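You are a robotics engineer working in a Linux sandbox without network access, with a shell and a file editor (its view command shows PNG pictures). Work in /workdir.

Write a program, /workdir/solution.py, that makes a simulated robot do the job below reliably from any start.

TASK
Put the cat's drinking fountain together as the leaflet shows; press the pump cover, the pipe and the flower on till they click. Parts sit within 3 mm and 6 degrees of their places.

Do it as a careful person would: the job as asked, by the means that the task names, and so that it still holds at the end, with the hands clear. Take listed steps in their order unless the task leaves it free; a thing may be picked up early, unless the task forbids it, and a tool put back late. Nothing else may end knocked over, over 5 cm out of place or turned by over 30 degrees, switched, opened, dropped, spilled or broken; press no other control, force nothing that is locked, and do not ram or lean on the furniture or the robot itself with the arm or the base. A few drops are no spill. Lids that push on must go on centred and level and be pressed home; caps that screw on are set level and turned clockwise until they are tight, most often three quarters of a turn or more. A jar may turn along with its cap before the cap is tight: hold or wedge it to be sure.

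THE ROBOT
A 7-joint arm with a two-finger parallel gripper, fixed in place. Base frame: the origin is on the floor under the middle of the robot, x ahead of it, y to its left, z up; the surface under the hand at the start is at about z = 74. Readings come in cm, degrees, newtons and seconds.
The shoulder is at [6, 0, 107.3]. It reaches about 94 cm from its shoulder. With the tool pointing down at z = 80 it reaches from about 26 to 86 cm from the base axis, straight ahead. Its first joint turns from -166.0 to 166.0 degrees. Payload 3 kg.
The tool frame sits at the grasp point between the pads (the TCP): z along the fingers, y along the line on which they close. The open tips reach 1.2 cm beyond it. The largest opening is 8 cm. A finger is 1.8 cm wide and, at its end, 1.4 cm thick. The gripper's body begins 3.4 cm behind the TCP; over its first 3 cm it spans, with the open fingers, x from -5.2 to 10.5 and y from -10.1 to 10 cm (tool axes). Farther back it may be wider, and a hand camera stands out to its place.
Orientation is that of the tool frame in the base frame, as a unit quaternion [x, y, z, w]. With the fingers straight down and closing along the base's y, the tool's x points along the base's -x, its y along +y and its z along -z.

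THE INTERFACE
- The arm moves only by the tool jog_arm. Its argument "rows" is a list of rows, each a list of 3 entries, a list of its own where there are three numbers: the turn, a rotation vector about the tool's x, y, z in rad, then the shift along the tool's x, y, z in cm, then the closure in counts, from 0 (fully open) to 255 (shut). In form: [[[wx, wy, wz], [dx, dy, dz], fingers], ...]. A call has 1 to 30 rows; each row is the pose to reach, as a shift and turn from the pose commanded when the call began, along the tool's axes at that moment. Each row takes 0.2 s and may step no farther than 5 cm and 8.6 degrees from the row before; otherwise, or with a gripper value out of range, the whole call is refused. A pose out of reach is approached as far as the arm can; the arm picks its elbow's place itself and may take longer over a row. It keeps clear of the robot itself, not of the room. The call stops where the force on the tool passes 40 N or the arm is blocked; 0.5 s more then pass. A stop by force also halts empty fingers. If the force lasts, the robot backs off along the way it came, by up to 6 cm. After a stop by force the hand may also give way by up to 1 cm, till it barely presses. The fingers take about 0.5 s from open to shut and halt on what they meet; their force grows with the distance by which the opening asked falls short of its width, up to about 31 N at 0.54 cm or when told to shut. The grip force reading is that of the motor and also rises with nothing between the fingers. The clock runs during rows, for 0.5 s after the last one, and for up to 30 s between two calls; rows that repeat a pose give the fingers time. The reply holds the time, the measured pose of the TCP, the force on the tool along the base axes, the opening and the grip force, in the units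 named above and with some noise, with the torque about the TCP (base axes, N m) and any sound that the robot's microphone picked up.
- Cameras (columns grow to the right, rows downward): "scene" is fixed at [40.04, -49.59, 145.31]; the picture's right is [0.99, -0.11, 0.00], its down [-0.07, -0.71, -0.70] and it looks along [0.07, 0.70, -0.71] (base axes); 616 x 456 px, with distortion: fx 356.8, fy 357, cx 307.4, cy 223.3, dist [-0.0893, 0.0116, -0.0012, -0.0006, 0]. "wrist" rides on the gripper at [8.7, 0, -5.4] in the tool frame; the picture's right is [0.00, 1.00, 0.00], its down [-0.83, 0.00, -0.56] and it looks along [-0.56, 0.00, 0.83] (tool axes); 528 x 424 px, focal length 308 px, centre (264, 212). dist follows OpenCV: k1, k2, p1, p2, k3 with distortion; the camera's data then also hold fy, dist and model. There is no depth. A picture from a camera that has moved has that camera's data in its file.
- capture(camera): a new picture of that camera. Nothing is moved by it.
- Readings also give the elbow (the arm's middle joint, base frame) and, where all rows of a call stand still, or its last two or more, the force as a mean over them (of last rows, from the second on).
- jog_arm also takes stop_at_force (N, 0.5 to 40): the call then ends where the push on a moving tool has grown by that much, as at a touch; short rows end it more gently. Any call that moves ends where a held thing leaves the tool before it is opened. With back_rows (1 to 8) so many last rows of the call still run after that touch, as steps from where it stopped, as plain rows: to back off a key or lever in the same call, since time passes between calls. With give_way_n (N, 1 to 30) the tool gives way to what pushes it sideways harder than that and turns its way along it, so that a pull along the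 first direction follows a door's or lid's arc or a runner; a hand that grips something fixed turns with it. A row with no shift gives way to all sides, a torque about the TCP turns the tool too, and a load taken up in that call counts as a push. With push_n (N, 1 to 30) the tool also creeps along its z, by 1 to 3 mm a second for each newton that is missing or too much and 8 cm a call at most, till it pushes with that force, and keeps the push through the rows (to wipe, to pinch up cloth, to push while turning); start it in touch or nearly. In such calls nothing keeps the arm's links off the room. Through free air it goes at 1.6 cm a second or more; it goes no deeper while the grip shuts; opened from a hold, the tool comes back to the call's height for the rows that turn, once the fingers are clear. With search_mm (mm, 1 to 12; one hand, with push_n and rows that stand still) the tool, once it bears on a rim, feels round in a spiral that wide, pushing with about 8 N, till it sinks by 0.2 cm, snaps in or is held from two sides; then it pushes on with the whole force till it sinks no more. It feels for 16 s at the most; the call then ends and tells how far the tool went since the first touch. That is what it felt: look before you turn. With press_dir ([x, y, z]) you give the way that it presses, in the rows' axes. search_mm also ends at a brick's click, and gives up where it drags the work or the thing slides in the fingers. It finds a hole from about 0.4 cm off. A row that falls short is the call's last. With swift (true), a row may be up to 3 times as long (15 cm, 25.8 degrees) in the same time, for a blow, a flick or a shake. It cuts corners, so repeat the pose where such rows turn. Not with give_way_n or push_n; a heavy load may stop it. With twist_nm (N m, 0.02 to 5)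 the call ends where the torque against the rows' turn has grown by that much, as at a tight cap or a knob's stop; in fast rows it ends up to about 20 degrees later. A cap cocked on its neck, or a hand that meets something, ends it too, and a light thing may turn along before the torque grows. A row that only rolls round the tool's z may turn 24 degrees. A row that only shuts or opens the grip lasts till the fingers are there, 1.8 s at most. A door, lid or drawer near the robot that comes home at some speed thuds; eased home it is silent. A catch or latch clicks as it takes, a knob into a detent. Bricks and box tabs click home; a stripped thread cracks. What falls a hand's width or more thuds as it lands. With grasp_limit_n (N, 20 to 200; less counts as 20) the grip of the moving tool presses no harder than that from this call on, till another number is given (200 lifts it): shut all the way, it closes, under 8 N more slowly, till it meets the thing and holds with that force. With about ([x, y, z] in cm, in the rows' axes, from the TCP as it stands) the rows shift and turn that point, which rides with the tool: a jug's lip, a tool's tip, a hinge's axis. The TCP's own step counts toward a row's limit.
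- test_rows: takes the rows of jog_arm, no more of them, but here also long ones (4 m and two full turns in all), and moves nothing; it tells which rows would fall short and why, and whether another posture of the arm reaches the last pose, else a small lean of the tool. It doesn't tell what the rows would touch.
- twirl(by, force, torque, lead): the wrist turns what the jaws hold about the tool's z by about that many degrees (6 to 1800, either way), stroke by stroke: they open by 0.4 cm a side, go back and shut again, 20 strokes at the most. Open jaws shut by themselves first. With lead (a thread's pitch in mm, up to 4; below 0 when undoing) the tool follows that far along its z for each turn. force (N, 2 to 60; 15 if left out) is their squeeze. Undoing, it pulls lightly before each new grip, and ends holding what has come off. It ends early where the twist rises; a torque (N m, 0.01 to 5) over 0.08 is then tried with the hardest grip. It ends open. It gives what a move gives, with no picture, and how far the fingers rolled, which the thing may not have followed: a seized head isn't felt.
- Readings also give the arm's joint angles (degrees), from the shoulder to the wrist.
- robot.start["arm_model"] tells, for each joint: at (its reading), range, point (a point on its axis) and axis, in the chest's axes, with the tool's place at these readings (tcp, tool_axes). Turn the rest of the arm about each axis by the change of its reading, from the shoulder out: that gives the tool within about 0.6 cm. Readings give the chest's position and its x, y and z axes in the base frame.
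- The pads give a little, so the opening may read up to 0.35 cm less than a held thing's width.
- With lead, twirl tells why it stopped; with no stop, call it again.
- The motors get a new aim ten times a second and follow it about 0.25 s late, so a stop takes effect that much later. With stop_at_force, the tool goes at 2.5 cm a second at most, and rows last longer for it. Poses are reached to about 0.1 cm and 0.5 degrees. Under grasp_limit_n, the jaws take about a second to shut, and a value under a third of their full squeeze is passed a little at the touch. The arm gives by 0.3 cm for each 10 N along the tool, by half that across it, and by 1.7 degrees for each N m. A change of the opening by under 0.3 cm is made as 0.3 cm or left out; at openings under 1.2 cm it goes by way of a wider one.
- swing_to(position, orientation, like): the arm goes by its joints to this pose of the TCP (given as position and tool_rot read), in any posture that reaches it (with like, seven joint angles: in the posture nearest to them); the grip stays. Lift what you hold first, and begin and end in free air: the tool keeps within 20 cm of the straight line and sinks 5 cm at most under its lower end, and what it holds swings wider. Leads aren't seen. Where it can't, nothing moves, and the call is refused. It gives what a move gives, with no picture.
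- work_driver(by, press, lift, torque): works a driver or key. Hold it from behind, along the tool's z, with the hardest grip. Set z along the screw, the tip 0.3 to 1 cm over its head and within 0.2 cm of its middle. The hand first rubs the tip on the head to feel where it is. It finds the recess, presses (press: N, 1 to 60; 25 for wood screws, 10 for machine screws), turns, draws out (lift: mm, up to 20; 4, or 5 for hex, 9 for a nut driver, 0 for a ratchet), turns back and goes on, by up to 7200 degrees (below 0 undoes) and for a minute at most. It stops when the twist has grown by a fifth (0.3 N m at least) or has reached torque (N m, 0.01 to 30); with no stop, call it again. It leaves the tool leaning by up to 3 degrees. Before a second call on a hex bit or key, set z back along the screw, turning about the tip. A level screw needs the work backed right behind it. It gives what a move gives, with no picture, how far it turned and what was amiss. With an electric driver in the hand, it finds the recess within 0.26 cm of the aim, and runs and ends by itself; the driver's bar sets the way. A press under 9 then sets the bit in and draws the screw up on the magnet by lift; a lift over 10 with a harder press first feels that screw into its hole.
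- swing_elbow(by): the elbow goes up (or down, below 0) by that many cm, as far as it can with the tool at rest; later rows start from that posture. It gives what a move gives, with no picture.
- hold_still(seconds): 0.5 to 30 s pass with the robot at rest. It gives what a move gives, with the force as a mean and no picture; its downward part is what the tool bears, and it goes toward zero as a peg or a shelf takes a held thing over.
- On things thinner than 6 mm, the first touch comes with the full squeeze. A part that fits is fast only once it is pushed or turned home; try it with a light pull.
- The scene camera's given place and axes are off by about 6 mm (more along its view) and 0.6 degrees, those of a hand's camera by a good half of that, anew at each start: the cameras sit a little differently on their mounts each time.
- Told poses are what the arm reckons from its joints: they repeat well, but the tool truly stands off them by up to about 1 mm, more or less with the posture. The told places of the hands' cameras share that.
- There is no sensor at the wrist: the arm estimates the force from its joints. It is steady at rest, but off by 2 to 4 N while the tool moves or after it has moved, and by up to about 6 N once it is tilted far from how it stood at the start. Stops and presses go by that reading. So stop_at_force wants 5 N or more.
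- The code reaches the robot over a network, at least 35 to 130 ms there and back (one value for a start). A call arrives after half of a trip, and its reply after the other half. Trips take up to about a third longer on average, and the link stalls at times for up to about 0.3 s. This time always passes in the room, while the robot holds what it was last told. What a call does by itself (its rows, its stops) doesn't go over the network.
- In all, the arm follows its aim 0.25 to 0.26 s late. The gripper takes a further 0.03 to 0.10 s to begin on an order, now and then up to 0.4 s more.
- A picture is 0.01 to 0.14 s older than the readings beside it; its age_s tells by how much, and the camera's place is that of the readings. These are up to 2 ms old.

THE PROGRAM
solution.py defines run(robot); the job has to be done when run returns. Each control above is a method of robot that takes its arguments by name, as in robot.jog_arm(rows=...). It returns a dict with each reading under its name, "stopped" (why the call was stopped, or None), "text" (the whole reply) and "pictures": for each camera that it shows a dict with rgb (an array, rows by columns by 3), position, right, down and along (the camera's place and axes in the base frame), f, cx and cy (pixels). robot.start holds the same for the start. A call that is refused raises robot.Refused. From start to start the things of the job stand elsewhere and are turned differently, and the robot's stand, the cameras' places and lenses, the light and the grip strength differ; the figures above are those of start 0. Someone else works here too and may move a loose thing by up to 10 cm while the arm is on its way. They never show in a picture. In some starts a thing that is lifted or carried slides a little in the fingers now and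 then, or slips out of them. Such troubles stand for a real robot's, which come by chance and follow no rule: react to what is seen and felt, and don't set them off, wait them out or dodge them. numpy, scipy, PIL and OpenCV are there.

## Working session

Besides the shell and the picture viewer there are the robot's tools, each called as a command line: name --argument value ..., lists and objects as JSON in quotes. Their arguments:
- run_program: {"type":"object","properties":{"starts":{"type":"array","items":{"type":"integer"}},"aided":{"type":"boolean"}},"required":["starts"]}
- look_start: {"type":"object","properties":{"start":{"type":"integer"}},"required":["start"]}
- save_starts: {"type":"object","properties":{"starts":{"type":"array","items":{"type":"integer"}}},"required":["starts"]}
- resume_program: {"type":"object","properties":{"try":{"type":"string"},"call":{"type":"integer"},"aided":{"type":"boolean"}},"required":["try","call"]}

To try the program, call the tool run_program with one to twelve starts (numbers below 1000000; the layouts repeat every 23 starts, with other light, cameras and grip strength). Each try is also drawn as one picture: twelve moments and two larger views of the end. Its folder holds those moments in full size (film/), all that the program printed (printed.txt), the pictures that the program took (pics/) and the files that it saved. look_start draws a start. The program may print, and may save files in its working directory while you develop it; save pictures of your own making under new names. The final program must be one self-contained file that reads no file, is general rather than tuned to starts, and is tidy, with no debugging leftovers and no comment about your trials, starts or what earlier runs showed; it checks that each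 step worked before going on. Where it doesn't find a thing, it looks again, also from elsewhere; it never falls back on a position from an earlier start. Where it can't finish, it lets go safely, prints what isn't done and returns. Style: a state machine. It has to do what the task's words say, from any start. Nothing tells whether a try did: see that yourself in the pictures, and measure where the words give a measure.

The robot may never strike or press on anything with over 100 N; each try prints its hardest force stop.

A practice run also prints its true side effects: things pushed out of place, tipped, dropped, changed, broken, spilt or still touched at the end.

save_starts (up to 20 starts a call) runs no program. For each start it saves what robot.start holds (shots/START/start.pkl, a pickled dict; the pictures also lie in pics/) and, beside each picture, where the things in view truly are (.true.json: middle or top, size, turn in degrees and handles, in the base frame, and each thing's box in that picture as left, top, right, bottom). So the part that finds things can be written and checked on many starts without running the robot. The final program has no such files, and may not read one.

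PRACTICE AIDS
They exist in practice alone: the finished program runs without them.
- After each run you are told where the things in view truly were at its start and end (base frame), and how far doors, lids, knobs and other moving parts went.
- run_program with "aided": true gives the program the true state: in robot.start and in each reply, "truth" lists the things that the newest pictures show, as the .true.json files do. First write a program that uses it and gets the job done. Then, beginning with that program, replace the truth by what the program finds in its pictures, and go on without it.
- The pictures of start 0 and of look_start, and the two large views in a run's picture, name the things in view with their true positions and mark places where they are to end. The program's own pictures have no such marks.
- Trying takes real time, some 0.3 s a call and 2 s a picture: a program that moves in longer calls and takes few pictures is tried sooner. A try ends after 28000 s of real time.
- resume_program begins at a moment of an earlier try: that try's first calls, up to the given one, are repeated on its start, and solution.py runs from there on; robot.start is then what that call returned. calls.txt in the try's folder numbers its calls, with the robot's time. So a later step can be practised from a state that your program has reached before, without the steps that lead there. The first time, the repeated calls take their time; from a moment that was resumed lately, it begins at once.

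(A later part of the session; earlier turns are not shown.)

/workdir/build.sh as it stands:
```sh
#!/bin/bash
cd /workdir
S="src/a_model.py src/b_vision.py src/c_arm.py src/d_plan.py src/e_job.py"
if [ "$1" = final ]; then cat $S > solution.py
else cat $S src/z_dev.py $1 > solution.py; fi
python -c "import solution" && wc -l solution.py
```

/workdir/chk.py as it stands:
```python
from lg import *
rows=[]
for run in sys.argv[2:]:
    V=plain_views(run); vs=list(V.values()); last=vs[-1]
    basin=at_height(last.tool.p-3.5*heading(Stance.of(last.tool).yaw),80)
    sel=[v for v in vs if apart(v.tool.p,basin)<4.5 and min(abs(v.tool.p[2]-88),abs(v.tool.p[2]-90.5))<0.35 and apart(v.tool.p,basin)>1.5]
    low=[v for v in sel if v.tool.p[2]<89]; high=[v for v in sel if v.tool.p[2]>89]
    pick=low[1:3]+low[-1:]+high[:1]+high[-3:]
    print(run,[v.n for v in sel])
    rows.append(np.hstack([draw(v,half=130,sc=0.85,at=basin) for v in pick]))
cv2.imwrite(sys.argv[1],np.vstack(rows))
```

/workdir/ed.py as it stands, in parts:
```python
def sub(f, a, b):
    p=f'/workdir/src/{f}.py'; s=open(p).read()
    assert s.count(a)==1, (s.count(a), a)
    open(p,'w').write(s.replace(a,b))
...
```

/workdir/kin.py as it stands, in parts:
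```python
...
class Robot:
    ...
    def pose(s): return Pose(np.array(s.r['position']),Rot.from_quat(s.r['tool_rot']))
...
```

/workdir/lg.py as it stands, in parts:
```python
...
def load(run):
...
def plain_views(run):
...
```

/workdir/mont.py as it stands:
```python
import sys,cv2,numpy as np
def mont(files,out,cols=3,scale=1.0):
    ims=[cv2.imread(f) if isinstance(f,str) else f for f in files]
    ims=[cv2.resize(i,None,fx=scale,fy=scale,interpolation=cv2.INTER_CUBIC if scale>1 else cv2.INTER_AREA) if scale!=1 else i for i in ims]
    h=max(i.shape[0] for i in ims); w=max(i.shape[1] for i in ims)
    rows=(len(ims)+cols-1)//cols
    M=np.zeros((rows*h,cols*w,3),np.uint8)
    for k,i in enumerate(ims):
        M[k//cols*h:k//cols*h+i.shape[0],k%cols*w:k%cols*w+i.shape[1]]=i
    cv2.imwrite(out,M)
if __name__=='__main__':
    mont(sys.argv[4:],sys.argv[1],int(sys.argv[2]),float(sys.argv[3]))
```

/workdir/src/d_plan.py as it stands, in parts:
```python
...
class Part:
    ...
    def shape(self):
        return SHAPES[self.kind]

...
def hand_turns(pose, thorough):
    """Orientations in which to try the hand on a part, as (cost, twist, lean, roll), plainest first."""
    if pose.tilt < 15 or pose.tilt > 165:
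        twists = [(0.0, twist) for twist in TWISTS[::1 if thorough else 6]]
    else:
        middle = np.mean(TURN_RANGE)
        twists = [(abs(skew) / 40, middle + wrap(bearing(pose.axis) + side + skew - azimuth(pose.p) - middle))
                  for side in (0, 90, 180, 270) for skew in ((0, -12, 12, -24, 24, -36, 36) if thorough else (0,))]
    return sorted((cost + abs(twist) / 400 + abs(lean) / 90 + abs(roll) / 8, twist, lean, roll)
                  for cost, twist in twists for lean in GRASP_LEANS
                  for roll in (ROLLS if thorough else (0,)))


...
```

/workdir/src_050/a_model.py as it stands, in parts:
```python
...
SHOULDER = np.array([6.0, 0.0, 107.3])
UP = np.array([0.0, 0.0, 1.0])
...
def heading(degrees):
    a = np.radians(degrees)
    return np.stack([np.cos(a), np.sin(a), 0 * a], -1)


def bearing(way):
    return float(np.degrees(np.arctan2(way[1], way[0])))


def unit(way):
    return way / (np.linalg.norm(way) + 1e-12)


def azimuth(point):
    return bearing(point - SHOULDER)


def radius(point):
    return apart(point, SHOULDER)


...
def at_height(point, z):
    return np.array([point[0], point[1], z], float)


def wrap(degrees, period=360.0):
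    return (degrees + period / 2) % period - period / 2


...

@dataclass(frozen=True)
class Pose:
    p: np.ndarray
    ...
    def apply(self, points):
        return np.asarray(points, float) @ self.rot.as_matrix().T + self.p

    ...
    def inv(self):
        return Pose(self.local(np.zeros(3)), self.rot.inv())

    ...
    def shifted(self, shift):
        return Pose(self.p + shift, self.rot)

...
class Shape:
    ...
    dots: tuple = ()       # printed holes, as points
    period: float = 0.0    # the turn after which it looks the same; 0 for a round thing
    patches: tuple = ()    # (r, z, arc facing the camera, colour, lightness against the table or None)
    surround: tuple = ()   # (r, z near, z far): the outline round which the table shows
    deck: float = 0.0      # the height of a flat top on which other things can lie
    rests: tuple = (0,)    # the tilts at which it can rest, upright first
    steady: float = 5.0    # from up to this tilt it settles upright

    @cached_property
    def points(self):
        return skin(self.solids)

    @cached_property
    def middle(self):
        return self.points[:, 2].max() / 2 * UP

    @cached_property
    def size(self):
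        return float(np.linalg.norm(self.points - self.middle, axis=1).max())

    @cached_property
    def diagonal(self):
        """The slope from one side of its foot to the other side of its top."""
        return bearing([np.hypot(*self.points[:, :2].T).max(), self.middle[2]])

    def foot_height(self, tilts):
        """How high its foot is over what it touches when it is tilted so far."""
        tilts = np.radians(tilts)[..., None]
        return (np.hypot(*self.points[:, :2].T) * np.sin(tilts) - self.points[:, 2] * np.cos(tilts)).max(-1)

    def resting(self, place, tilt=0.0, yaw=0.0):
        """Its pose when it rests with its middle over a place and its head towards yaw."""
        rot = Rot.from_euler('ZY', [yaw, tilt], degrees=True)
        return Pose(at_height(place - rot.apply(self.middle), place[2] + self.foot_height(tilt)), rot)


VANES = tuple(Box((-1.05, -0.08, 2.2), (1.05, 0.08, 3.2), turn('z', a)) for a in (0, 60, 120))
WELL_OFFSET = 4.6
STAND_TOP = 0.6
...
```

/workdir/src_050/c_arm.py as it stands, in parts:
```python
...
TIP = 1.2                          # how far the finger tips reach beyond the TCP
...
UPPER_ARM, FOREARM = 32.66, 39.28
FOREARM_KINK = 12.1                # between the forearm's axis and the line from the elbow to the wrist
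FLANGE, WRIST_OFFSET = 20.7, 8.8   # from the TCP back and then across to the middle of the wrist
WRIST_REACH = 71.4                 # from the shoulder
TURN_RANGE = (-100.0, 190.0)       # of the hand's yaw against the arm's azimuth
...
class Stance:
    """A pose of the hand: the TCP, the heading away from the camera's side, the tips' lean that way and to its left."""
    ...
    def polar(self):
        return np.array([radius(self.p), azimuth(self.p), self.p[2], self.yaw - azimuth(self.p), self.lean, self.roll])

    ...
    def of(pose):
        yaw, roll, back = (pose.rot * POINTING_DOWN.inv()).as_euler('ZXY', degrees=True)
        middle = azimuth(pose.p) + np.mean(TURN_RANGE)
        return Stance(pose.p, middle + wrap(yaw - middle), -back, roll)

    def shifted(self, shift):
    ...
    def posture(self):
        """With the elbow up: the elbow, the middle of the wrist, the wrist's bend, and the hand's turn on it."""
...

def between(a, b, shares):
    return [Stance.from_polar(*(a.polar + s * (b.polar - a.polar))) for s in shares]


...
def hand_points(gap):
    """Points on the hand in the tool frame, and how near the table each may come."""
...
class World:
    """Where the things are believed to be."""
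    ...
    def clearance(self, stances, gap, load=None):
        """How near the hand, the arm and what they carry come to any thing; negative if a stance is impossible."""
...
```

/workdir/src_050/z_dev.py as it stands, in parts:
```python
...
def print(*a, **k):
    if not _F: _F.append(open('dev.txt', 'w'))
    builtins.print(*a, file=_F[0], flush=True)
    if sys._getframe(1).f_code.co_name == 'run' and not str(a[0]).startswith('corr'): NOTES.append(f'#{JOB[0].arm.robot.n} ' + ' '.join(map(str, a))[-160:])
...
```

```bash
cd /workdir && python chk.py pics/chk057.png 057_start1012 057_start1037 057_start1062 057_start1087 057_start1111 057_start1136 058_start2011 058_start2035 058_start2060 058_start2084 058_start2111 058_start2135 >/dev/null && python - <<'E'
import cv2,numpy as np
a=cv2.imread('/workdir/pics/chk057.png'); w=a.shape[1]//7; h=a.shape[0]//2
a=np.hstack([a[:,i*w:(i+1)*w] for i in (1,3,4,6)])
cv2.imwrite('/workdir/pics/chk057.png',cv2.resize(np.hstack([a[:h],a[h:]]),None,fx=.85,fy=.85,interpolation=cv2.INTER_AREA))
E
python - <<'E'
import sys; sys.path.insert(0,'/workdir')
from lg import *
V=list(plain_views('058_start2011').values()); i=0; t=0; seg=[]
for l in open('/workdir/runs/058_start2011/calls.txt'):
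    w=l.split()
    if w[3]=='capture':
        print(w[0],' '.join(seg),'->',V[i].n,V[i].tool.p.round(1)); i+=1; seg=[]
    else: seg.append(f'{float(w[1])-t:.1f}'+''.join(w[4:])+('' if w[3]=='jog_arm' else w[3]))
    t=float(w[1])
E
```

```text
4 1.2 1.2 4.1 -> 5 [ 22.1  49.5 105.8]
6 2.5 -> 7 [ 39.4  39.8 105.8]
8 2.6 -> 10 [ 53.2  22.  105.8]
10 2.6 -> 12 [ 58.   -0.  105.9]
12 2.6 -> 15 [ 53.2 -22.  105.9]
14 2.7 -> 17 [ 39.4 -39.8 105.9]
17 13.1 1.7 -> 21 [42.8 43.6 91.8]
19 4.5 -> 24 [39.4 39.6 84.9]
21 4.5 -> 26 [39.5 39.8 84.9]
23 4.7 -> 29 [39.3 39.8 84.8]
26 2.0 5.5 -> 33 [54.8 23.6 87.8]
28 3.7 -> 35 [27.6 48.5 87.5]
34 1.7 2.6 1.3 1.2 1.3 -> 43 [27.5 48.4 77.3]
37 1.5 1.9 -> 46 [27.5 48.4 79.5]
43 1.6 2.6 3.7 1.8 2.9 -> 54 [51.8 22.3 87.1]
46 1.4 4.4 -> 58 [51.6 22.2 79.5]
54 1.2 1.3 1.2 2.1 1.4 1.7 1.6 -> 68 [54.9 23.7 87.8]
56 5.2 -> 71 [62.8 64.2 87. ]
62 1.9 2.7 1.2 1.3 1.3 -> 78 [62.8 64.4 77. ]
65 1.5 1.9 -> 82 [62.9 64.3 79.2]
68 2.7 2.1 -> 85 [60.1 54.1 80.1]
74 1.4 4.0 1.5 2.0 2.1 -> 93 [60.3 54.3 87.4]
79 1.9 2.8 1.3 1.2 -> 99 [60.3 54.1 77.4]
82 1.5 1.8 -> 102 [60.3 54.2 79.5]
87 3.2 2.8 3.1 1.7 -> 108 [51.6 22.2 87.2]
90 2.7 3.4 -> 112 [51.6 22.2 81.9]
98 1.3 1.2 1.3 3.8 1.5 1.6 1.7 -> 121 [54.8 23.7 87.9]
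101 7.3 1.2swing_elbow -> 125 [66.9 26.2 85.8]
107 1.8 2.7 1.2 1.2 1.3 -> 131 [66.8 26.2 75.8]
110 1.5 1.9 -> 135 [66.8 26.2 77.9]
113 2.1 6.3 -> 139 [51.5 22.1 85.6]
116 1.4 3.0 -> 142 [51.5 22.2 81.3]
127 1.3 1.2 1.2 3.1 2.6 1.0 1.1 1.8 1.7 1.6 -> 154 [54.8 23.8 87.9]
129 3.5 -> 157 [51.  54.  85.5]
134 1.8 2.9 1.2 1.3 -> 162 [51.  54.1 75.6]
137 2.0 1.8 -> 165 [51.  54.1 77.9]
142 3.0 2.9 3.4 1.8 -> 171 [51.7 22.2 85.4]
145 1.3 2.4 -> 174 [51.7 22.2 82.9]
154 1.2 1.5 1.3 4.4 1.4 1.7 1.3 1.2 -> 184 [51.8 22.2 81. ]
159 1.2 1.3 1.2 1.3 -> 190 [51.8 22.3 80.9]
170 1.3 1.2 1.3 1.9 1.3 1.2 1.3 1.2 1.6 1.5 -> 202 [54.8 23.7 87.9]
173 2.0 4.0 -> 205 [51.6 66.6 90.2]
179 1.8 2.6 1.2 1.3 1.2 -> 212 [51.4 66.6 80.1]
182 1.4 2.0 -> 215 [51.4 66.6 82.3]
186 1.5 2.4 1.3 -> 219 [54.1 56.1 82.5]
192 1.3 4.1 1.4 2.1 1.5 -> 226 [54.2 56.2 89.3]
198 1.8 2.6 1.3 1.3 1.2 -> 232 [54.2 56.1 79.3]
201 1.5 1.8 -> 235 [54.2 56.1 81.5]
207 3.4 1.4 2.3 2.6 1.5 -> 242 [51.7 22.1 89.3]
210 1.3 2.4 -> 245 [51.7 22.1 86.7]
226 1.3 1.2 1.2 1.7 1.4 1.8 1.4 2.7 2.6 1.1 1.0 1.0 1.5 1.6 1.5 -> 262 [54.8 23.7 90.5]
228 3.0 -> 265 [60.3 -0.6 86.4]
231 1.7 2.9 -> 268 [60.4 -0.5 76.4]
234 1.5 1.8 -> 271 [60.4 -0.5 78.6]
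238 1.6 2.4 3.8 -> 275 [51.7 22.2 89.8]
241 1.3 2.0 -> 278 [51.7 22.2 88.6]
250 1.3 1.2 1.3 6.6 1.8 1.3 1.6 1.5 -> 288 [54.8 23.7 90.4]
252 2.7 -> 290 [53.5 25.2 90.4]
254 6.6 -> 293 [92.6 -6.7 85.7]
260 1.7 2.8 1.3 1.2 1.4 -> 299 [92.5 -6.4 75.5]
263 1.4 1.9 -> 302 [92.6 -6.5 77.7]
267 2.1 4.1 1.1swing_elbow -> 306 [82.  -6.  78.6]
277 1.3 4.2 1.5 2.0 1.9 1.4 4.9 1.4 1.5 -> 317 [82.1 -6.2 85.9]
280 1.7 2.7 -> 320 [82.2 -6.2 76. ]
283 1.5 1.9 -> 323 [82.1 -6.2 78.1]
289 2.7 2.3 2.1 2.8 0.9swing_elbow -> 330 [55.6 19.8 85.8]
292 1.3 1.8 -> 333 [55.6 19.6 84.5]
301 1.3 1.2 1.2 3.3 1.9 1.8 1.7 4.6 -> 343 [53.5 25.1 90.4]
302  -> 344 [53.5 25.1 90.4]
306 4.2 1.3 1.0swing_elbow -> 348 [ 74.3 -10.1  86. ]
309 1.7 2.6 -> 351 [74.3 -9.9 75.9]
312 1.5 1.8 -> 354 [74.3 -9.8 78.1]
318 1.5 5.1 2.5 3.0 1.8 -> 361 [47.8 24.6 85.7]
321 1.4 1.8 -> 364 [47.8 24.6 84.5]
330 1.2 1.3 1.2 3.7 1.4 1.7 1.4 4.7 -> 373 [53.5 25.2 90.4]
332 2.7 -> 375 [54.8 23.8 90.3]
334 2.8 -> 377 [40.2 40.  86.8]
340 1.7 2.8 1.3 1.2 1.2 -> 384 [40.1 39.9 76.8]
343 1.5 1.9 -> 387 [40.1 39.9 79. ]
347 1.3 2.5 3.4 -> 391 [51.6 22.2 90.2]
350 1.2 1.9 -> 394 [51.7 22.2 89. ]
358 1.4 1.3 1.2 6.3 1.8 1.7 1.4 -> 403 [54.8 23.8 90.3]
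360 3.2 -> 405 [77.   6.1 86. ]
363 1.9 2.8 -> 408 [77.   6.4 76. ]
366 1.5 1.8 -> 411 [77.1  6.4 78.1]
370 2.9 2.4 3.3 -> 415 [51.7 22.3 89.5]
373 1.3 1.9 -> 418 [51.7 22.2 88.3]
382 1.3 1.3 1.3 3.0 1.7 1.5 1.6 1.5 -> 428 [54.8 23.8 90.3]
```

View /workdir/pics/chk057.png

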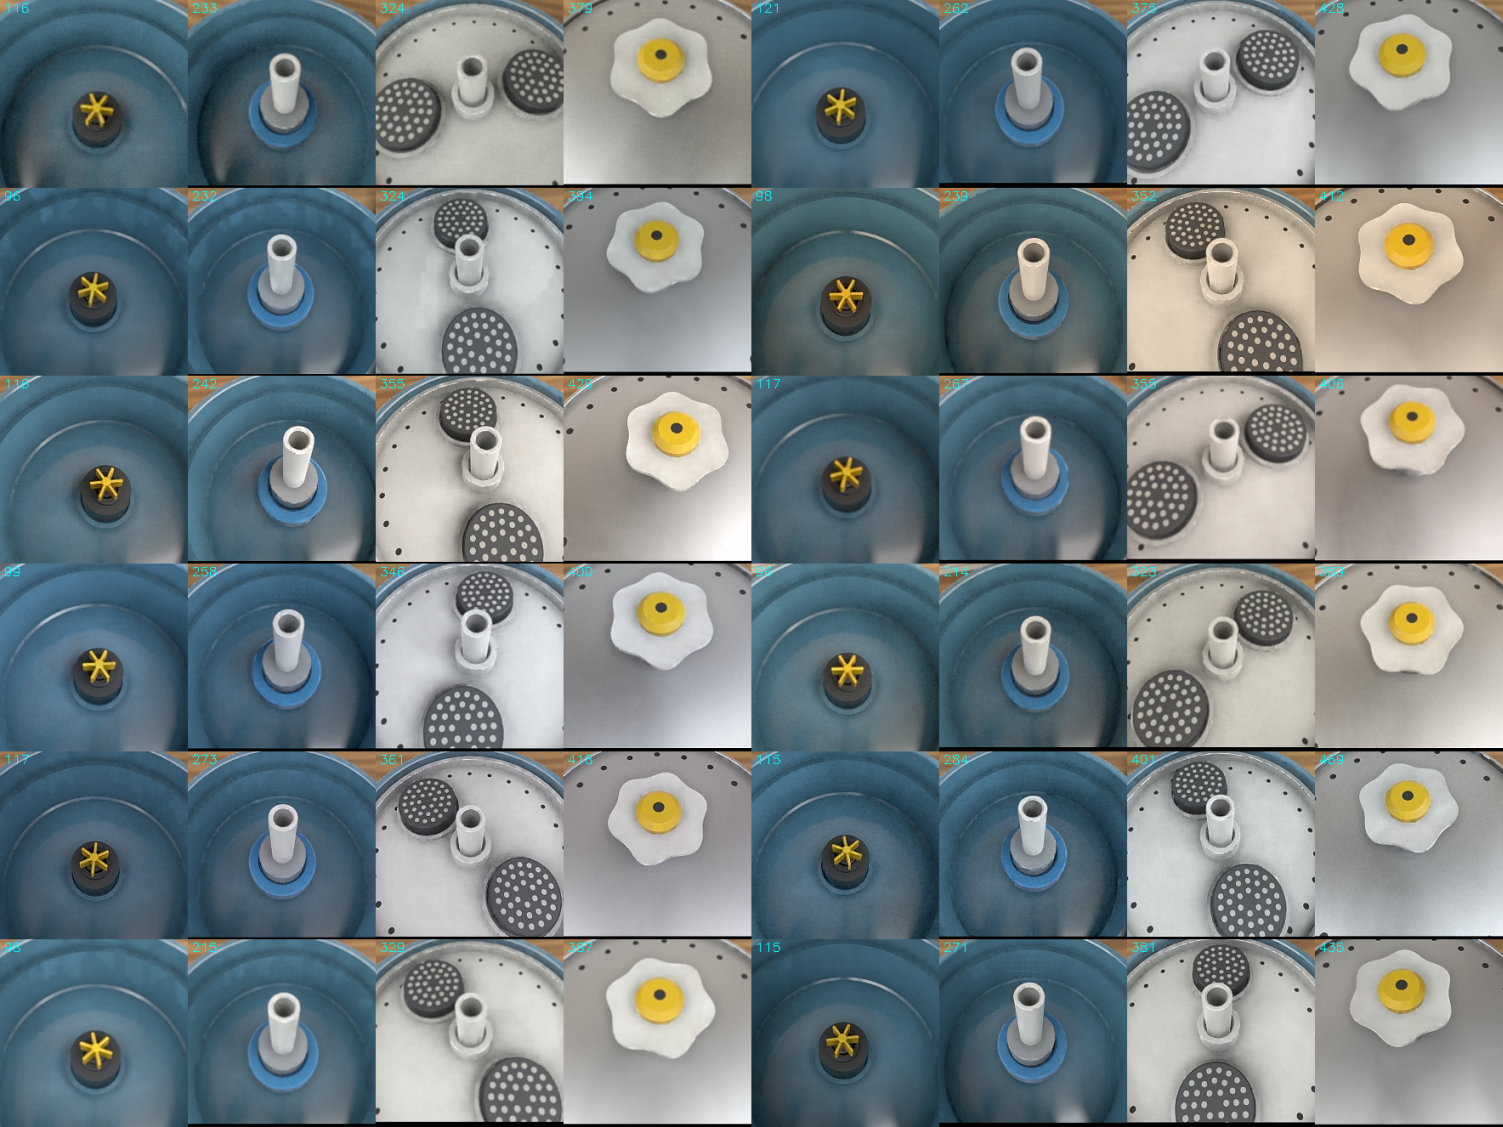

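```bash
cd /workdir && cp solution.py final_058.py && cat > solution.py <<'E'
def run(robot):
    print(robot.start['text'][:900])
E
```

```text
(no output)
```

resume_program --try "058_start2011" --call 378

```text
start 2011: the program ran to its end; ended at 627 s after 0 calls; force stops 1, the hardest at 40 N; side effects: fo spout is still touched; picture: runs/059_start2011/film.png
truly, at the start (base frame, cm): fountain basin middle [51.5, 22.1, 77.9], turned -141.0 degrees; fountain pump middle [27.4, 48.3, 75.6], turned 16.0 degrees; pump impeller middle [62.7, 64.3, 75.6], turned -13.0 degrees; foam ring middle [50.8, 54.0, 75.1], turned 53.0 degrees; filter tray middle [60.2, -0.4, 75.0], turned -58.0 degrees; carbon filter middle [92.6, -6.5, 74.7], turned -74.0 degrees; carbon filter middle [74.1, -9.8, 74.7], turned 78.0 degrees; drinking dish middle [39.9, 39.8, 75.4], turned -148.0 degrees; pump cover middle [66.8, 26.2, 75.5], turned -162.0 degrees; riser pipe middle [51.4, 66.6, 77.7], turned -66.0 degrees; flower spout middle [76.9, 6.4, 75.2], turned 70.0 degrees; drying stand middle [48.2, 65.1, 75.1], turned -156.0 degrees
truly, at the end (base frame, cm): fountain basin middle [51.5, 22.1, 77.9], turned -141.0 degrees; drinking dish middle [51.5, 22.2, 82.6], turned 172.0 degrees; riser pipe middle [51.5, 22.2, 82.4], turned -109.0 degrees; flower spout middle [51.5, 22.2, 85.5], turned 91.0 degrees; leaflet middle [85.5, 40.6, 87.3], turned -56.0 degrees; drying stand middle [48.2, 65.2, 75.1], turned -156.0 degrees
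time_s: 627.3
position: [51.68, 22.31, 86.31]
tool_rot: [-0.224, 0.975, -0.001, 0.0]
ft_force: [-0.9, -1.8, -1.6]
mean force: [-1.31, -2.73, 13.77]
torque: [0.07, -0.04, -0.04]
finger_gap: 4.65
finger_force: 28.2
joint angles: [32.7, 13.8, -6.4, 136.0, 2.8, 30.2, -1.8]
elbow: [19.6, 7.6, 136.02]
joints allow a turn about the tool's z of: [160.0, -250.0]
chest position: [0.0, -0.01, 107.3]
chest axes: [[1.0, 0.0, 0.0], [0.0, 1.0, 0.0], [0.0, 0.0, 1.0]]
heard: snap
stops so far: 1, the hardest at 40 N
stopped in row 5: the force on the tool passed its limit at 40 N (the readings are from after the stop); the commanded pose is now the measured one
```

```bash
cd /workdir && ./build.sh final && cmp solution.py final_058.py && echo same
```

```text
2111 solution.py
same
```

run_program --starts '[2991,2993,2995,2998,3002,3005]'

```text
start 2991: the program ran to its end; ended at 633 s after 393 calls; force stops 0; side effects: none; picture: runs/060_start2991/film.png
truly, at the start (base frame, cm): fountain basin middle [52.1, 29.8, 77.9], turned -58.0 degrees; fountain pump middle [48.2, 76.8, 75.6], turned 114.0 degrees; pump impeller middle [53.9, 64.3, 75.6], turned 107.0 degrees; foam ring middle [21.8, 45.1, 75.1], turned 39.0 degrees; filter tray middle [62.5, 10.4, 75.0], turned 119.0 degrees; carbon filter middle [72.1, -4.7, 74.7], turned -158.0 degrees; carbon filter middle [77.9, 13.2, 74.7], turned 44.0 degrees; drinking dish middle [42.5, 48.8, 75.4], turned -56.0 degrees; pump cover middle [72.2, 24.7, 75.5], turned -1.0 degrees; riser pipe middle [31.6, 64.3, 77.7], turned -71.0 degrees; flower spout middle [50.7, -0.3, 75.2], turned -46.0 degrees; leaflet middle [85.3, 40.3, 87.3], turned -63.0 degrees
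truly, at the end (base frame, cm): fountain basin middle [52.1, 29.8, 77.9], turned -58.0 degrees; drinking dish middle [52.1, 29.9, 82.6], turned -76.0 degrees; flower spout middle [52.1, 29.8, 85.5], turned -12.0 degrees; leaflet middle [85.3, 40.3, 87.3], turned -63.0 degrees
ring: the part is not in its place
tray: the part left the fingers
The fountain is assembled.

start 2993: the program ran to its end; ended at 789 s after 447 calls; force stops 0; side effects: none; picture: runs/060_start2993/film.png
truly, at the start (base frame, cm): fountain basin middle [54.6, -25.1, 77.9], turned -102.0 degrees; fountain pump middle [45.5, 15.6, 75.6], turned 117.0 degrees; pump impeller middle [81.8, -0.5, 75.6], turned -18.0 degrees; foam ring middle [81.1, 8.2, 75.1], turned -37.0 degrees; filter tray middle [49.4, -44.4, 75.0], turned -8.0 degrees; carbon filter middle [34.3, -48.7, 74.7], turned 110.0 degrees; carbon filter middle [73.4, -53.0, 74.7], turned -140.0 degrees; drinking dish middle [45.0, 0.6, 75.4], turned -91.0 degrees; pump cover middle [31.4, -31.2, 75.5], turned 89.0 degrees; riser pipe middle [71.5, 5.9, 77.7], turned -95.0 degrees; flower spout middle [55.8, -60.7, 75.2], turned -134.0 degrees
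truly, at the end (base frame, cm): fountain basin middle [54.6, -25.1, 77.9], turned -102.0 degrees; drinking dish middle [54.5, -25.2, 82.6], turned -118.0 degrees; flower spout middle [54.6, -25.2, 85.5], turned -110.0 degrees; leaflet middle [82.0, -26.7, 87.3], turned -109.0 degrees; drying stand middle [68.0, 6.2, 75.1], turned 175.0 degrees
impeller: the part is no longer between the fingers
filter 1: the part left the fingers
The fountain is assembled.

start 2995: the program ran to its end; ended at 527 s after 334 calls; force stops 1, the hardest at 40 N; side effects: none; picture: runs/060_start2995/film.png
truly, at the start (base frame, cm): fountain basin middle [58.3, -19.2, 77.9], turned -100.0 degrees; fountain pump middle [55.8, 23.1, 75.6], turned 155.0 degrees; pump impeller middle [45.3, 13.5, 75.6], turned 16.0 degrees; foam ring middle [76.1, -8.7, 75.1], turned -171.0 degrees; filter tray middle [51.0, -44.4, 75.0], turned -171.0 degrees; carbon filter middle [67.2, -60.9, 74.7], turned -53.0 degrees; carbon filter middle [49.6, -65.0, 74.7], turned 45.0 degrees; drinking dish middle [62.6, 3.4, 75.4], turned -104.0 degrees; pump cover middle [68.3, -46.0, 75.5], turned 153.0 degrees; riser pipe middle [82.5, 15.7, 77.7], turned -130.0 degrees; flower spout middle [67.1, -39.1, 75.2], turned 178.0 degrees
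truly, at the end (base frame, cm): fountain basin middle [58.3, -19.2, 77.9], turned -100.0 degrees; drinking dish middle [58.4, -19.3, 82.6], turned -128.0 degrees; flower spout middle [58.3, -19.3, 85.5], turned -163.0 degrees; leaflet middle [91.5, -21.2, 87.3], turned -92.0 degrees
The fountain is assembled.

start 2998: the program ran to its end; ended at 150 s after 72 calls; force stops 0; side effects: none; picture: runs/060_start2998/film.png
truly, at the start (base frame, cm): fountain basin middle [57.1, 14.1, 77.9], turned -84.0 degrees; fountain pump middle [68.8, 59.6, 75.6], turned 60.0 degrees; pump impeller middle [66.6, 48.5, 75.6], turned -128.0 degrees; foam ring middle [50.7, 61.3, 75.1], turned -53.0 degrees; filter tray middle [52.5, -7.5, 75.0], turned 12.0 degrees; carbon filter middle [67.0, -10.9, 74.7], turned -82.0 degrees; carbon filter middle [77.9, -8.8, 74.7], turned 58.0 degrees; drinking dish middle [52.9, 35.5, 75.4], turned -77.0 degrees; pump cover middle [76.3, -25.9, 75.5], turned 91.0 degrees; riser pipe middle [58.7, 52.9, 77.7], turned -76.0 degrees; flower spout middle [55.7, -22.3, 75.2], turned -82.0 degrees
truly, at the end (base frame, cm): fountain basin middle [57.1, 14.1, 77.9], turned -84.0 degrees; fountain pump middle [77.5, 60.7, 75.6], turned 57.0 degrees; pump impeller middle [66.6, 48.5, 75.6], turned -128.0 degrees; foam ring middle [50.7, 61.3, 75.1], turned -53.0 degrees; filter tray middle [52.5, -7.5, 75.0], turned 12.0 degrees; carbon filter middle [67.0, -10.9, 74.7], turned -82.0 degrees; carbon filter middle [77.9, -8.8, 74.7], turned 58.0 degrees; drinking dish middle [52.9, 35.5, 75.4], turned -77.0 degrees; pump cover middle [76.3, -25.9, 75.5], turned 91.0 degrees; riser pipe middle [58.7, 52.9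, 77.7], turned -76.0 degrees; flower spout middle [55.7, -22.3, 75.2], turned -82.0 degrees; drying stand middle [55.3, 52.0, 75.1], turned -166.0 degrees; leaflet middle [78.5, 23.2, 87.3], turned -79.0 degrees
pump: the part is no longer between the fingers
pump: the hand cannot get at the part
pump: the hand cannot get at the part
pump: the hand cannot get at the part
pump: the hand cannot get at the part
pump: the hand cannot get at the part
pump: the hand cannot get at the part
pump: the hand cannot get at the part
pump: the hand cannot get at the part
Not done: pump, impeller, cover, ring, pipe, tray, filter 1, filter 2, dish, flower

start 3002: the program ran to its end; ended at 659 s after 403 calls; force stops 0; side effects: none; picture: runs/060_start3002/film.png
truly, at the start (base frame, cm): fountain basin middle [50.0, 45.1, 77.9], turned -44.0 degrees; fountain pump middle [49.8, 64.0, 75.6], turned -50.0 degrees; pump impeller middle [14.5, 79.8, 75.6], turned 151.0 degrees; foam ring middle [10.1, 67.2, 75.1], turned 62.0 degrees; filter tray middle [64.7, 30.9, 75.0], turned 26.0 degrees; carbon filter middle [69.6, 12.9, 74.7], turned 16.0 degrees; carbon filter middle [86.4, 36.9, 74.7], turned 15.0 degrees; drinking dish middle [30.3, 55.6, 75.4], turned -38.0 degrees; pump cover middle [37.2, 35.9, 75.5], turned 104.0 degrees; riser pipe middle [22.9, 77.1, 77.7], turned -30.0 degrees; flower spout middle [44.5, 23.9, 75.2], turned 80.0 degrees
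truly, at the end (base frame, cm): fountain basin middle [50.0, 45.2, 77.9], turned -44.0 degrees; drinking dish middle [50.0, 45.2, 82.6], turned -59.0 degrees; flower spout middle [49.9, 45.2, 85.5], turned 93.0 degrees; leaflet middle [64.8, 71.4, 87.3], turned -48.0 degrees
ring: the part is not in its place
filter 2: the part left the fingers
The fountain is assembled.

start 3005: the program ran to its end; ended at 914 s after 530 calls; force stops 0; side effects: none; picture: runs/060_start3005/film.png
truly, at the start (base frame, cm): fountain basin middle [64.3, 37.3, 77.9], turned -44.0 degrees; fountain pump middle [56.8, 73.2, 75.6], turned -129.0 degrees; pump impeller middle [35.6, 30.5, 75.6], turned 150.0 degrees; foam ring middle [41.3, 79.7, 75.1], turned -120.0 degrees; filter tray middle [76.2, 18.0, 75.0], turned 21.0 degrees; carbon filter middle [92.5, -4.8, 74.7], turned 134.0 degrees; carbon filter middle [81.9, -0.1, 74.7], turned 105.0 degrees; drinking dish middle [26.4, 43.0, 75.4], turned -48.0 degrees; pump cover middle [49.1, 22.4, 75.5], turned -83.0 degrees; riser pipe middle [49.3, 67.0, 77.7], turned -45.0 degrees; flower spout middle [55.8, 11.7, 75.2], turned 114.0 degrees
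truly, at the end (base frame, cm): fountain basin middle [64.3, 37.3, 77.9], turned -44.0 degrees; drinking dish middle [64.4, 37.2, 82.6], turned -81.0 degrees; flower spout middle [64.4, 37.2, 85.5], turned 134.0 degrees; leaflet middle [87.0, 53.3, 87.3], turned -54.0 degrees; drying stand middle [46.8, 64.5, 75.1], turned -135.0 degrees
pump: the part left the fingers
ring: the part left the fingers
ring: the part is not in its place
The fountain is assembled.
```

run_program --starts '[3006,3007,3010,3011,3012]'

```text
start 3006: the program ran to its end; ended at 571 s after 351 calls; force stops 0; side effects: none; picture: runs/061_start3006/film.png
truly, at the start (base frame, cm): fountain basin middle [59.0, -14.6, 77.9], turned -103.0 degrees; fountain pump middle [46.5, -8.7, 75.6], turned 2.0 degrees; pump impeller middle [67.1, 28.8, 75.6], turned 80.0 degrees; foam ring middle [43.1, 5.1, 75.1], turned 32.0 degrees; filter tray middle [48.3, -34.0, 75.0], turned -31.0 degrees; carbon filter middle [34.9, -50.8, 74.7], turned 55.0 degrees; carbon filter middle [84.1, -40.3, 74.7], turned -77.0 degrees; drinking dish middle [65.5, 6.7, 75.4], turned -106.0 degrees; pump cover middle [60.2, -45.7, 75.5], turned 50.0 degrees; riser pipe middle [76.9, 18.7, 77.7], turned -110.0 degrees; flower spout middle [59.3, -56.6, 75.2], turned 42.0 degrees
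truly, at the end (base frame, cm): fountain basin middle [59.0, -14.6, 77.9], turned -103.0 degrees; drinking dish middle [59.0, -14.6, 82.6], turned -128.0 degrees; flower spout middle [59.0, -14.6, 85.5], turned 73.0 degrees; leaflet middle [89.2, -10.4, 87.3], turned -95.0 degrees
filter 2: the part is not in its place
The fountain is assembled.

start 3007: the program ran to its end; ended at 615 s after 384 calls; force stops 0; side effects: none; picture: runs/061_start3007/film.png
truly, at the start (base frame, cm): fountain basin middle [63.8, 35.4, 77.9], turned 34.0 degrees; fountain pump middle [49.5, 56.4, 75.6], turned -104.0 degrees; pump impeller middle [16.2, 50.3, 75.6], turned 60.0 degrees; foam ring middle [33.4, 59.4, 75.1], turned -66.0 degrees; filter tray middle [42.8, 18.3, 75.0], turned -114.0 degrees; carbon filter middle [63.0, -2.2, 74.7], turned 90.0 degrees; carbon filter middle [69.6, 6.1, 74.7], turned -3.0 degrees; drinking dish middle [37.0, 43.8, 75.4], turned -56.0 degrees; pump cover middle [82.1, 24.6, 75.5], turned 154.0 degrees; riser pipe middle [47.5, 68.5, 77.7], turned -73.0 degrees; flower spout middle [84.6, 8.5, 75.2], turned -91.0 degrees
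truly, at the end (base frame, cm): fountain basin middle [63.5, 35.3, 77.9], turned 33.0 degrees; drinking dish middle [63.6, 35.3, 82.6], turned -80.0 degrees; flower spout middle [63.5, 35.3, 85.5], turned -67.0 degrees; leaflet middle [78.1, 53.4, 87.3], turned -54.0 degrees
ring: the part is not in its place
The fountain is assembled.

start 3010: the program ran to its end; ended at 523 s after 327 calls; force stops 0; side effects: none; picture: runs/061_start3010/film.png
truly, at the start (base frame, cm): fountain basin middle [61.2, 1.6, 77.9], turned -90.0 degrees; fountain pump middle [41.3, 20.3, 75.6], turned 134.0 degrees; pump impeller middle [72.4, 22.6, 75.6], turned 110.0 degrees; foam ring middle [55.6, 45.6, 75.1], turned 108.0 degrees; filter tray middle [59.4, -24.7, 75.0], turned 2.0 degrees; carbon filter middle [69.2, -44.4, 74.7], turned -154.0 degrees; carbon filter middle [43.2, -35.3, 74.7], turned -62.0 degrees; drinking dish middle [59.4, 22.9, 75.4], turned -87.0 degrees; pump cover middle [75.9, -29.3, 75.5], turned 35.0 degrees; riser pipe middle [73.3, 40.4, 77.7], turned -108.0 degrees; flower spout middle [58.9, -42.7, 75.2], turned -121.0 degrees
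truly, at the end (base frame, cm): fountain basin middle [61.2, 1.6, 77.9], turned -90.0 degrees; drinking dish middle [61.3, 1.5, 82.6], turned -118.0 degrees; flower spout middle [61.2, 1.6, 85.5], turned -81.0 degrees; leaflet middle [90.5, 2.2, 87.3], turned -83.0 degrees
The fountain is assembled.

start 3011: the program ran to its end; ended at 584 s after 369 calls; force stops 0; side effects: none; picture: runs/061_start3011/film.png
truly, at the start (base frame, cm): fountain basin middle [58.5, 25.4, 77.9], turned -53.0 degrees; fountain pump middle [28.4, 35.6, 75.6], turned 156.0 degrees; pump impeller middle [39.1, 33.3, 75.6], turned 5.0 degrees; foam ring middle [27.2, 45.7, 75.1], turned -134.0 degrees; filter tray middle [55.8, -0.5, 75.0], turned 36.0 degrees; carbon filter middle [79.8, -9.6, 74.7], turned -169.0 degrees; carbon filter middle [86.8, 17.9, 74.7], turned -19.0 degrees; drinking dish middle [48.5, 46.6, 75.4], turned -58.0 degrees; pump cover middle [75.5, 19.3, 75.5], turned -174.0 degrees; riser pipe middle [54.5, 72.2, 77.7], turned -29.0 degrees; flower spout middle [78.4, 6.4, 75.2], turned -46.0 degrees
truly, at the end (base frame, cm): fountain basin middle [58.5, 25.4, 77.9], turned -53.0 degrees; drinking dish middle [58.5, 25.4, 82.6], turned -79.0 degrees; flower spout middle [58.5, 25.5, 85.5], turned -24.0 degrees; leaflet middle [79.6, 45.7, 87.3], turned -47.0 degrees
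ring: the part is not in its place
The fountain is assembled.

start 3012: the program ran to its end; ended at 500 s after 320 calls; force stops 0; side effects: none; picture: runs/061_start3012/film.png
truly, at the start (base frame, cm): fountain basin middle [55.3, 16.4, 77.9], turned 23.0 degrees; fountain pump middle [48.1, 60.7, 75.6], turned 159.0 degrees; pump impeller middle [66.1, 38.4, 75.6], turned -98.0 degrees; foam ring middle [35.1, 32.4, 75.1], turned -21.0 degrees; filter tray middle [64.6, -7.4, 75.0], turned -160.0 degrees; carbon filter middle [75.8, -25.1, 74.7], turned 30.0 degrees; carbon filter middle [62.0, -22.7, 74.7], turned 143.0 degrees; drinking dish middle [52.1, 39.0, 75.4], turned -79.0 degrees; pump cover middle [69.5, 25.5, 75.5], turned 97.0 degrees; riser pipe middle [54.1, 53.9, 77.7], turned -83.0 degrees; flower spout middle [82.0, -5.5, 75.2], turned 169.0 degrees
truly, at the end (base frame, cm): fountain basin middle [55.3, 16.4, 77.9], turned 23.0 degrees; drinking dish middle [55.4, 16.5, 82.6], turned -101.0 degrees; flower spout middle [55.4, 16.5, 85.5], turned -169.0 degrees; leaflet middle [88.8, 26.5, 87.3], turned -66.0 degrees; drying stand middle [50.7, 53.5, 75.1], turned -173.0 degrees
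The fountain is assembled.
```

```bash
cd /workdir && cp -r src src_061 && cat > t50.py <<'E'
from lg import *
W=World()
def far(z,gap,twist,lean,roll,side):
    lo,hi=84,97; ok=None
    def st(r):
        p=at_height(SHOULDER+r*heading(0),z); s=Stance(p,twist,lean,roll)
        tips=s.pose.apply([[x,side*(gap/2+y),TIP] for x in(-.9,.9) for y in(0,1.4)])
        return s.shifted(p-tips[tips[:,2]<tips[:,2].min()+.1].mean(0))
    if not st(89).reachable: return 0,None
    lo=89
    for _ in range(7):
        m=(lo+hi)/2
        if st(m).reachable: lo=m
        else: hi=m
    s=st(lo)
    return (lo,s) if W.clearance([s],gap)>0 else (0,None)
for z in (76.83,75.45):
  for gap in (0.0,8.0):
    R=[(*far(z,gap,t,l,r,s),t,l,r,s) for t in range(-95,190,10) for l in range(-75,50,8) for r in range(-42,43,6) for s in(-1,1)]
    R.sort(key=lambda a:-a[0])
    print(z,gap,[(round(a[0],1),*a[2:],round(a[1].posture[2])) for a in R[:7]])
E
python t50.py
```

```text
76.83 0.0 [(89.6, 155, -43, -24, -1, 5), (89.6, 165, -51, -18, -1, -1), (89.6, 175, -51, -6, -1, 1), (89.6, 175, -51, 0, -1, 2), (89.6, 185, -51, 0, 1, 2), (89.6, 185, -51, 6, 1, 1), (89.6, 155, -43, -18, -1, 9)]
76.83 8.0 [(91.6, 145, -59, 6, -1, 5), (91.2, 145, -59, 12, -1, 7), (91.1, 145, -51, 6, -1, 15), (91.0, 135, -59, 6, -1, 12), (91.0, 135, -51, -12, -1, 11), (91.0, 145, -51, 0, -1, 12), (90.9, 135, -59, 0, -1, 9)]
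75.45 0.0 [(89.1, 155, -43, -18, -1, 8), (89.1, 175, -51, -6, -1, 0), (89.1, 175, -51, 0, -1, 1), (89.1, 185, -51, 0, 1, 1), (89.1, 185, -51, 6, 1, 0), (89.1, 165, -43, -18, -1, 7), (89.1, 175, -51, -12, -1, -1)]
75.45 8.0 [(90.9, 145, -59, 6, -1, 4), (90.7, 145, -51, 6, -1, 14), (90.6, 135, -59, 6, -1, 11), (90.6, 145, -51, 0, -1, 11), (90.4, 145, -59, 18, -1, 8), (90.4, 155, -51, 12, -1, 11), (90.3, 145, -43, -6, -1, 16)]
```

```bash
cd /workdir && cat > t50.py <<'E'
from lg import *
import lg
W=World()
def far(z,gap,twist,lean,roll,side,WR):
    def st(r):
        p=at_height(SHOULDER+r*heading(0),z); s=Stance(p,twist,lean,roll)
        tips=s.pose.apply([[x,side*(gap/2+y),TIP] for x in(-.9,.9) for y in(0,1.4)])
        return s.shifted(p-tips[tips[:,2]<tips[:,2].min()+.1].mean(0))
    r=91
    for _ in range(3): r+=WR-np.linalg.norm(st(r).posture[1]-SHOULDER)
    s=st(r); pts,fl=hand_points(gap)
    return round(r,2),twist,lean,roll,'bend',round(s.posture[2]),'tw',round(s.posture[3]),'wz',round(s.posture[1][2],1),'low',round((s.pose.apply(pts)[:,2]-fl).min()-74,1)
for z in (76.83,75.45):
    R=[far(z,8.0,t,l,r,-1,71.4) for t in range(130,165,5) for l in range(-76,-40,4) for r in range(-12,25,3)]
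    R=[a for a in R if a[-1]>0 and a[-3]>81.3]
    for l in range(-76,-40,4): print(z,*max([a for a in R if a[2]==l],default=[]))
E
python t50.py; grep -n "WRIST_REACH" src/*.py; python - <<'E'
import pickle,glob
s=pickle.load(open(glob.glob('/workdir/shots/0/start.pkl')[0],'rb')); m=s['arm_model']
print(m if not isinstance(m,dict) else {k:v for k,v in m.items()})
E
```

```text
76.83
76.83
76.83 90.55 130 -68 6 bend 5 tw 70 wz 90.1 low 0.6
76.83 91.08 135 -64 6 bend 6 tw 75 wz 90.7 low 1.1
76.83 91.46 145 -60 6 bend 5 tw 82 wz 91.1 low 1.6
76.83 91.39 150 -56 6 bend 6 tw 92 wz 90.7 low 2.1
76.83 91.3 155 -52 0 bend 6 tw 117 wz 87.8 low 2.2
76.83 91.27 145 -48 -12 bend 10 tw 90 wz 88.1 low 0.8
76.83 91.16 145 -44 -12 bend 12 tw 98 wz 87.8 low 0.8
75.45
75.45
75.45
75.45 90.49 140 -64 18 bend 4 tw 90 wz 89.7 low 0.2
75.45 91.06 140 -60 6 bend 6 tw 80 wz 89.6 low 0.2
75.45 91.12 150 -56 0 bend 2 tw 100 wz 87.2 low 0.3
75.45 90.92 150 -52 -3 bend 6 tw 89 wz 87.7 low 0.5
75.45 90.79 150 -48 -3 bend 11 tw 102 wz 88.2 low 0.8
75.45 90.58 150 -44 -3 bend 15 tw 109 wz 88.2 low 0.8
src/c_arm.py:12:WRIST_REACH = 71.4                 # from the shoulder
src/c_arm.py:79:        return (22 < np.linalg.norm(wrist - SHOULDER) <= WRIST_REACH
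{'at': [48.0, -17.46, 0.13, 138.68, 0.01, 58.77, 48.08], 'range': [[-164.0, 164.0], [-99.0, 99.0], [-164.0, 164.0], [6.0, 174.0], [-164.0, 164.0], [-33.0, 179.0], [-209.0, 119.0]], 'point': [[6.0, 0.0, 0.0], [6.0, 0.0, 0.0], [-0.34, -7.04, 30.14], [4.91, -1.18, 32.62], [29.69, 26.44, 19.77], [29.69, 26.44, 19.77], [35.57, 32.99, 9.07]], 'axis': [[0.0, 0.0, 1.0], [-0.7431, 0.6692, 0.0], [-0.2007, -0.2229, 0.9539], [-0.7445, 0.6676, -0.0007], [0.5711, 0.6364, -0.5184], [-0.7444, 0.6677, -0.0004], [0.0003, -0.0003, -1.0]], 'slides': [False, False, False, False, False, False, False], 'tcp': [35.58, 32.99, -0.93], 'tool_axes': [[-1.0, -0.0005, -0.0003], [-0.0005, 1.0, -0.0003], [0.0003, -0.0003, -1.0]]}
```

```bash
cd /workdir && cat > t51.py <<'E'
from lg import *
from scipy.optimize import minimize
m=pickle.load(open('/workdir/shots/0/start.pkl','rb'))['arm_model']
def fk(q):
    T=Pose(np.array([0,0,107.3])); pts=[]
    for a,a0,p,ax in zip(q,m['at'],m['point'],m['axis']):
        R=Rot.from_rotvec(np.radians(a-a0)*unit(np.array(ax))); p=np.array(p); pts.append(T.apply(p)); T=T*Pose(p-R.apply(p),R)
    return T*Pose(np.array(m['tcp']),Rot.from_matrix(np.array(m['tool_axes']).T)),pts
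H,FL=hand_points(8.0)
if __name__=='__main__':
 for z in (76.83,75.45):
  for y in (4.0,5.4):
   for sw in (0,1):
    for q3max in (5,90):
     side=-1 if sw==0 else 1
     C=np.array([[x,side*yy,TIP] for x in(-.9,.9) for yy in(4,5.4)]); c=np.array([-.9,side*y,TIP])
     cons=[dict(type='eq',fun=lambda q:fk(q)[0].apply(c)[1:]-[0,z]),dict(type='ineq',fun=lambda q:np.r_[fk(q)[0].apply(C)[:,2]-z+0.02,(fk(q)[0].apply(H)[:,2]-FL).min()-74,fk(q)[1][4][2]-81.3])]
     best=None
     for q5 in (-70,70):
      r=minimize(lambda q:-radius(fk(q)[0].apply(c)),[0,90,0,27,q5,30,-90 if sw==0 else 90],constraints=cons,bounds=[b if i!=2 else (-q3max,q3max) for i,b in enumerate(m['range'])],method='SLSQP',options=dict(maxiter=200))
      if r.success and (best is None or r.fun<best.fun): best=r
     if best is not None:
      T,p=fk(best.x); s=Stance.of(T); print(z,y,side,round(-best.fun,2),best.x.round(),s.polar[3:].round(),'model',round(np.linalg.norm(s.posture[1]-SHOULDER),2),np.round(s.posture[2:]),'true',round(np.linalg.norm(p[4]-SHOULDER),2))
E
timeout 550 python t51.py
```

```text
76.83 4.0 -1 92.15 [  1.  93.  -5.  23. -67.  27. -75.] [141. -58. -15.] model 73.85 [  4. 141.] true 71.9
76.83 4.0 -1 92.39 [ 12.  99. -54.  27.  -3.  19. -90.] [141. -58. -15.] model 74.03 [  4. 142.] true 71.93
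76.83 4.0 1 92.16 [-1. 93.  5. 23. 67. 27. 75.] [219. -58.  15.] model 73.86 [   4. -141.] true 71.9
76.83 4.0 1 92.4 [-12.  99.  54.  27.   3.  19.  89.] [219. -58.  15.] model 74.04 [   4. -142.] true 71.93
76.83 5.4 -1 92.92 [  1.  93.  -5.  23. -88.  33. -72.] [147. -70.  -0.] model 76.06 [-10. 163.] true 71.89
76.83 5.4 -1 93.13 [ 13.  99. -57.  27. -26.  22. -80.] [147. -69.  -1.] model 76.04 [ -8. 162.] true 71.93
76.83 5.4 1 92.93 [-1. 93.  5. 23. 88. 33. 72.] [213. -70.  -0.] model 76.06 [ -10. -163.] true 71.89
76.83 5.4 1 93.13 [-13.  99.  57.  27.  26.  22.  80.] [213. -69.   1.] model 76.04 [  -8. -162.] true 71.93
75.45 4.0 -1 91.47 [  0.  93.  -5.  24. -53.  27. -95.] [144. -52.  -8.] model 71.9 [12. 88.] true 71.91
75.45 4.0 -1 91.69 [  12.   99.  -53.   27.   -4.   20. -106.] [150. -59.  -0.] model 74.05 [  4. 158.] true 71.93
75.45 4.0 1 91.47 [-0. 93.  5. 24. 53. 27. 95.] [216. -52.   8.] model 71.91 [ 12. -88.] true 71.91
75.45 4.0 1 91.68 [-12.  99.  52.  27.  -1.  20. 108.] [212. -56.   3.] model 72.11 [  9. -90.] true 71.93
75.45 5.4 -1 92.26 [  1.  93.  -5.  24. -67.  31. -90.] [146. -59.  -0.] model 74.02 [  6. 156.] true 71.9
75.45 5.4 -1 92.48 [  12.   99.  -54.   27.   -4.   23. -103.] [147. -59.  -0.] model 74.2 [  6. 156.] true 71.93
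75.45 5.4 1 92.26 [-1. 93.  5. 24. 67. 31. 90.] [214. -59.   0.] model 74.02 [   6. -156.] true 71.9
75.45 5.4 1 92.48 [-12.  99.  54.  27.   4.  23. 103.] [213. -59.  -0.] model 74.2 [   6. -156.] true 71.93
```

```bash
cd /workdir && python kin.py base "range(21)" v | cut -d' ' -f1,4- > /tmp/base_old.txt; python - <<'E'
from ed import *
sub('c_arm','''        middle = azimuth(pose.p) + np.mean(TURN_RANGE)
        return Stance(pose.p, middle + wrap(yaw - middle), -back, roll)
''','''        middle = np.mean(TURN_RANGE)
        near = azimuth(pose.p) + middle + wrap(Stance(pose.p, yaw, -back, roll).posture.turn - middle)
        return Stance(pose.p, near + wrap(yaw - near), -back, roll)
''')
s=open('src/c_arm.py').read()
i=s.index('    @cached_property\n    def posture'); j=s.index('def between')
s=s[:i]+'''    @cached_property
    def posture(self):
        axis = self.pose.axis
        flange = self.p - FLANGE * axis
        across = unit(np.cross(axis, heading(azimuth(flange) + 90)))
        for _ in range(4):
            wrist = flange - WRIST_OFFSET * across
            out, length = heading(azimuth(wrist)), np.linalg.norm(wrist - SHOULDER)
            slope = np.arctan2(radius(wrist), SHOULDER[2] - wrist[2]) - np.arccos(
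                np.clip((FOREARM ** 2 + length ** 2 - UPPER_ARM ** 2) / (2 * FOREARM * length), -1, 1))
            elbow = wrist - FOREARM * (np.sin(slope) * out - np.cos(slope) * UP)
            slope -= np.radians(FOREARM_KINK)
            bend = np.degrees(slope - np.arctan2(axis @ out, -axis[2]))
            sideways = abs(np.degrees(np.arcsin(axis @ heading(azimuth(wrist) + 90))))
            if bend > 6 or sideways > 25:
                forearm = np.sin(slope) * out - np.cos(slope) * UP
                across = unit(forearm - (forearm @ axis) * axis)
        local = self.pose.rot.inv().apply(across)
        return Posture(elbow, wrist, bend, sideways, bearing([-local[0], -local[1]]))

    @cached_property
    def reachable(self):
        """Whether the arm gets there without stretching out, or bending or turning its wrist too far."""
        _, wrist, bend, sideways, twist = self.posture
        return (22 < np.linalg.norm(wrist - SHOULDER) <= WRIST_REACH
                and TURN_RANGE[0] <= self.polar[3] + wrap(twist - self.polar[3]) <= TURN_RANGE[1]
                and (bend > 6 or (bend > -22 and sideways < 5) or (bend > -8 and sideways > 25)))


'''+s[j:]
s=s.replace('''@dataclass(frozen=True)
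class Stance:''','''class Posture(NamedTuple):
    """The arm with its elbow up: the middles of the elbow and the wrist, and the wrist's angles."""
    elbow: np.ndarray
    wrist: np.ndarray
    bend: float
    sideways: float
    turn: float


@dataclass(frozen=True)
class Stance:''')
open('src/c_arm.py','w').write(s)
E
sed -n 1,17p src/a_model.py; grep -n "posture" src/*.py | grep -v "^src/c_arm.py:\(5\|6\|7\|8\|9\)[0-9]:"
```

```text
"""Assembles the cat fountain: pump, impeller, cover, foam ring, pipe, tray, filters, dish, flower.

Lengths are in cm, angles in degrees, forces in N. A part's pose is the middle of its foot and
its rotation; every measure of a part counts from that foot.
"""
from contextlib import suppress
from dataclasses import dataclass, field, replace
from enum import Enum, auto
from functools import cached_property, lru_cache
from itertools import chain, product, takewhile

import cv2
import numpy as np
from scipy.ndimage import binary_fill_holes, map_coordinates
from scipy.optimize import least_squares, linear_sum_assignment
from scipy.spatial.transform import Rotation as Rot

src/c_arm.py:382:        forearm = np.vstack([np.linspace(*s.posture[:2], 6)[2:] for s in stances])
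```

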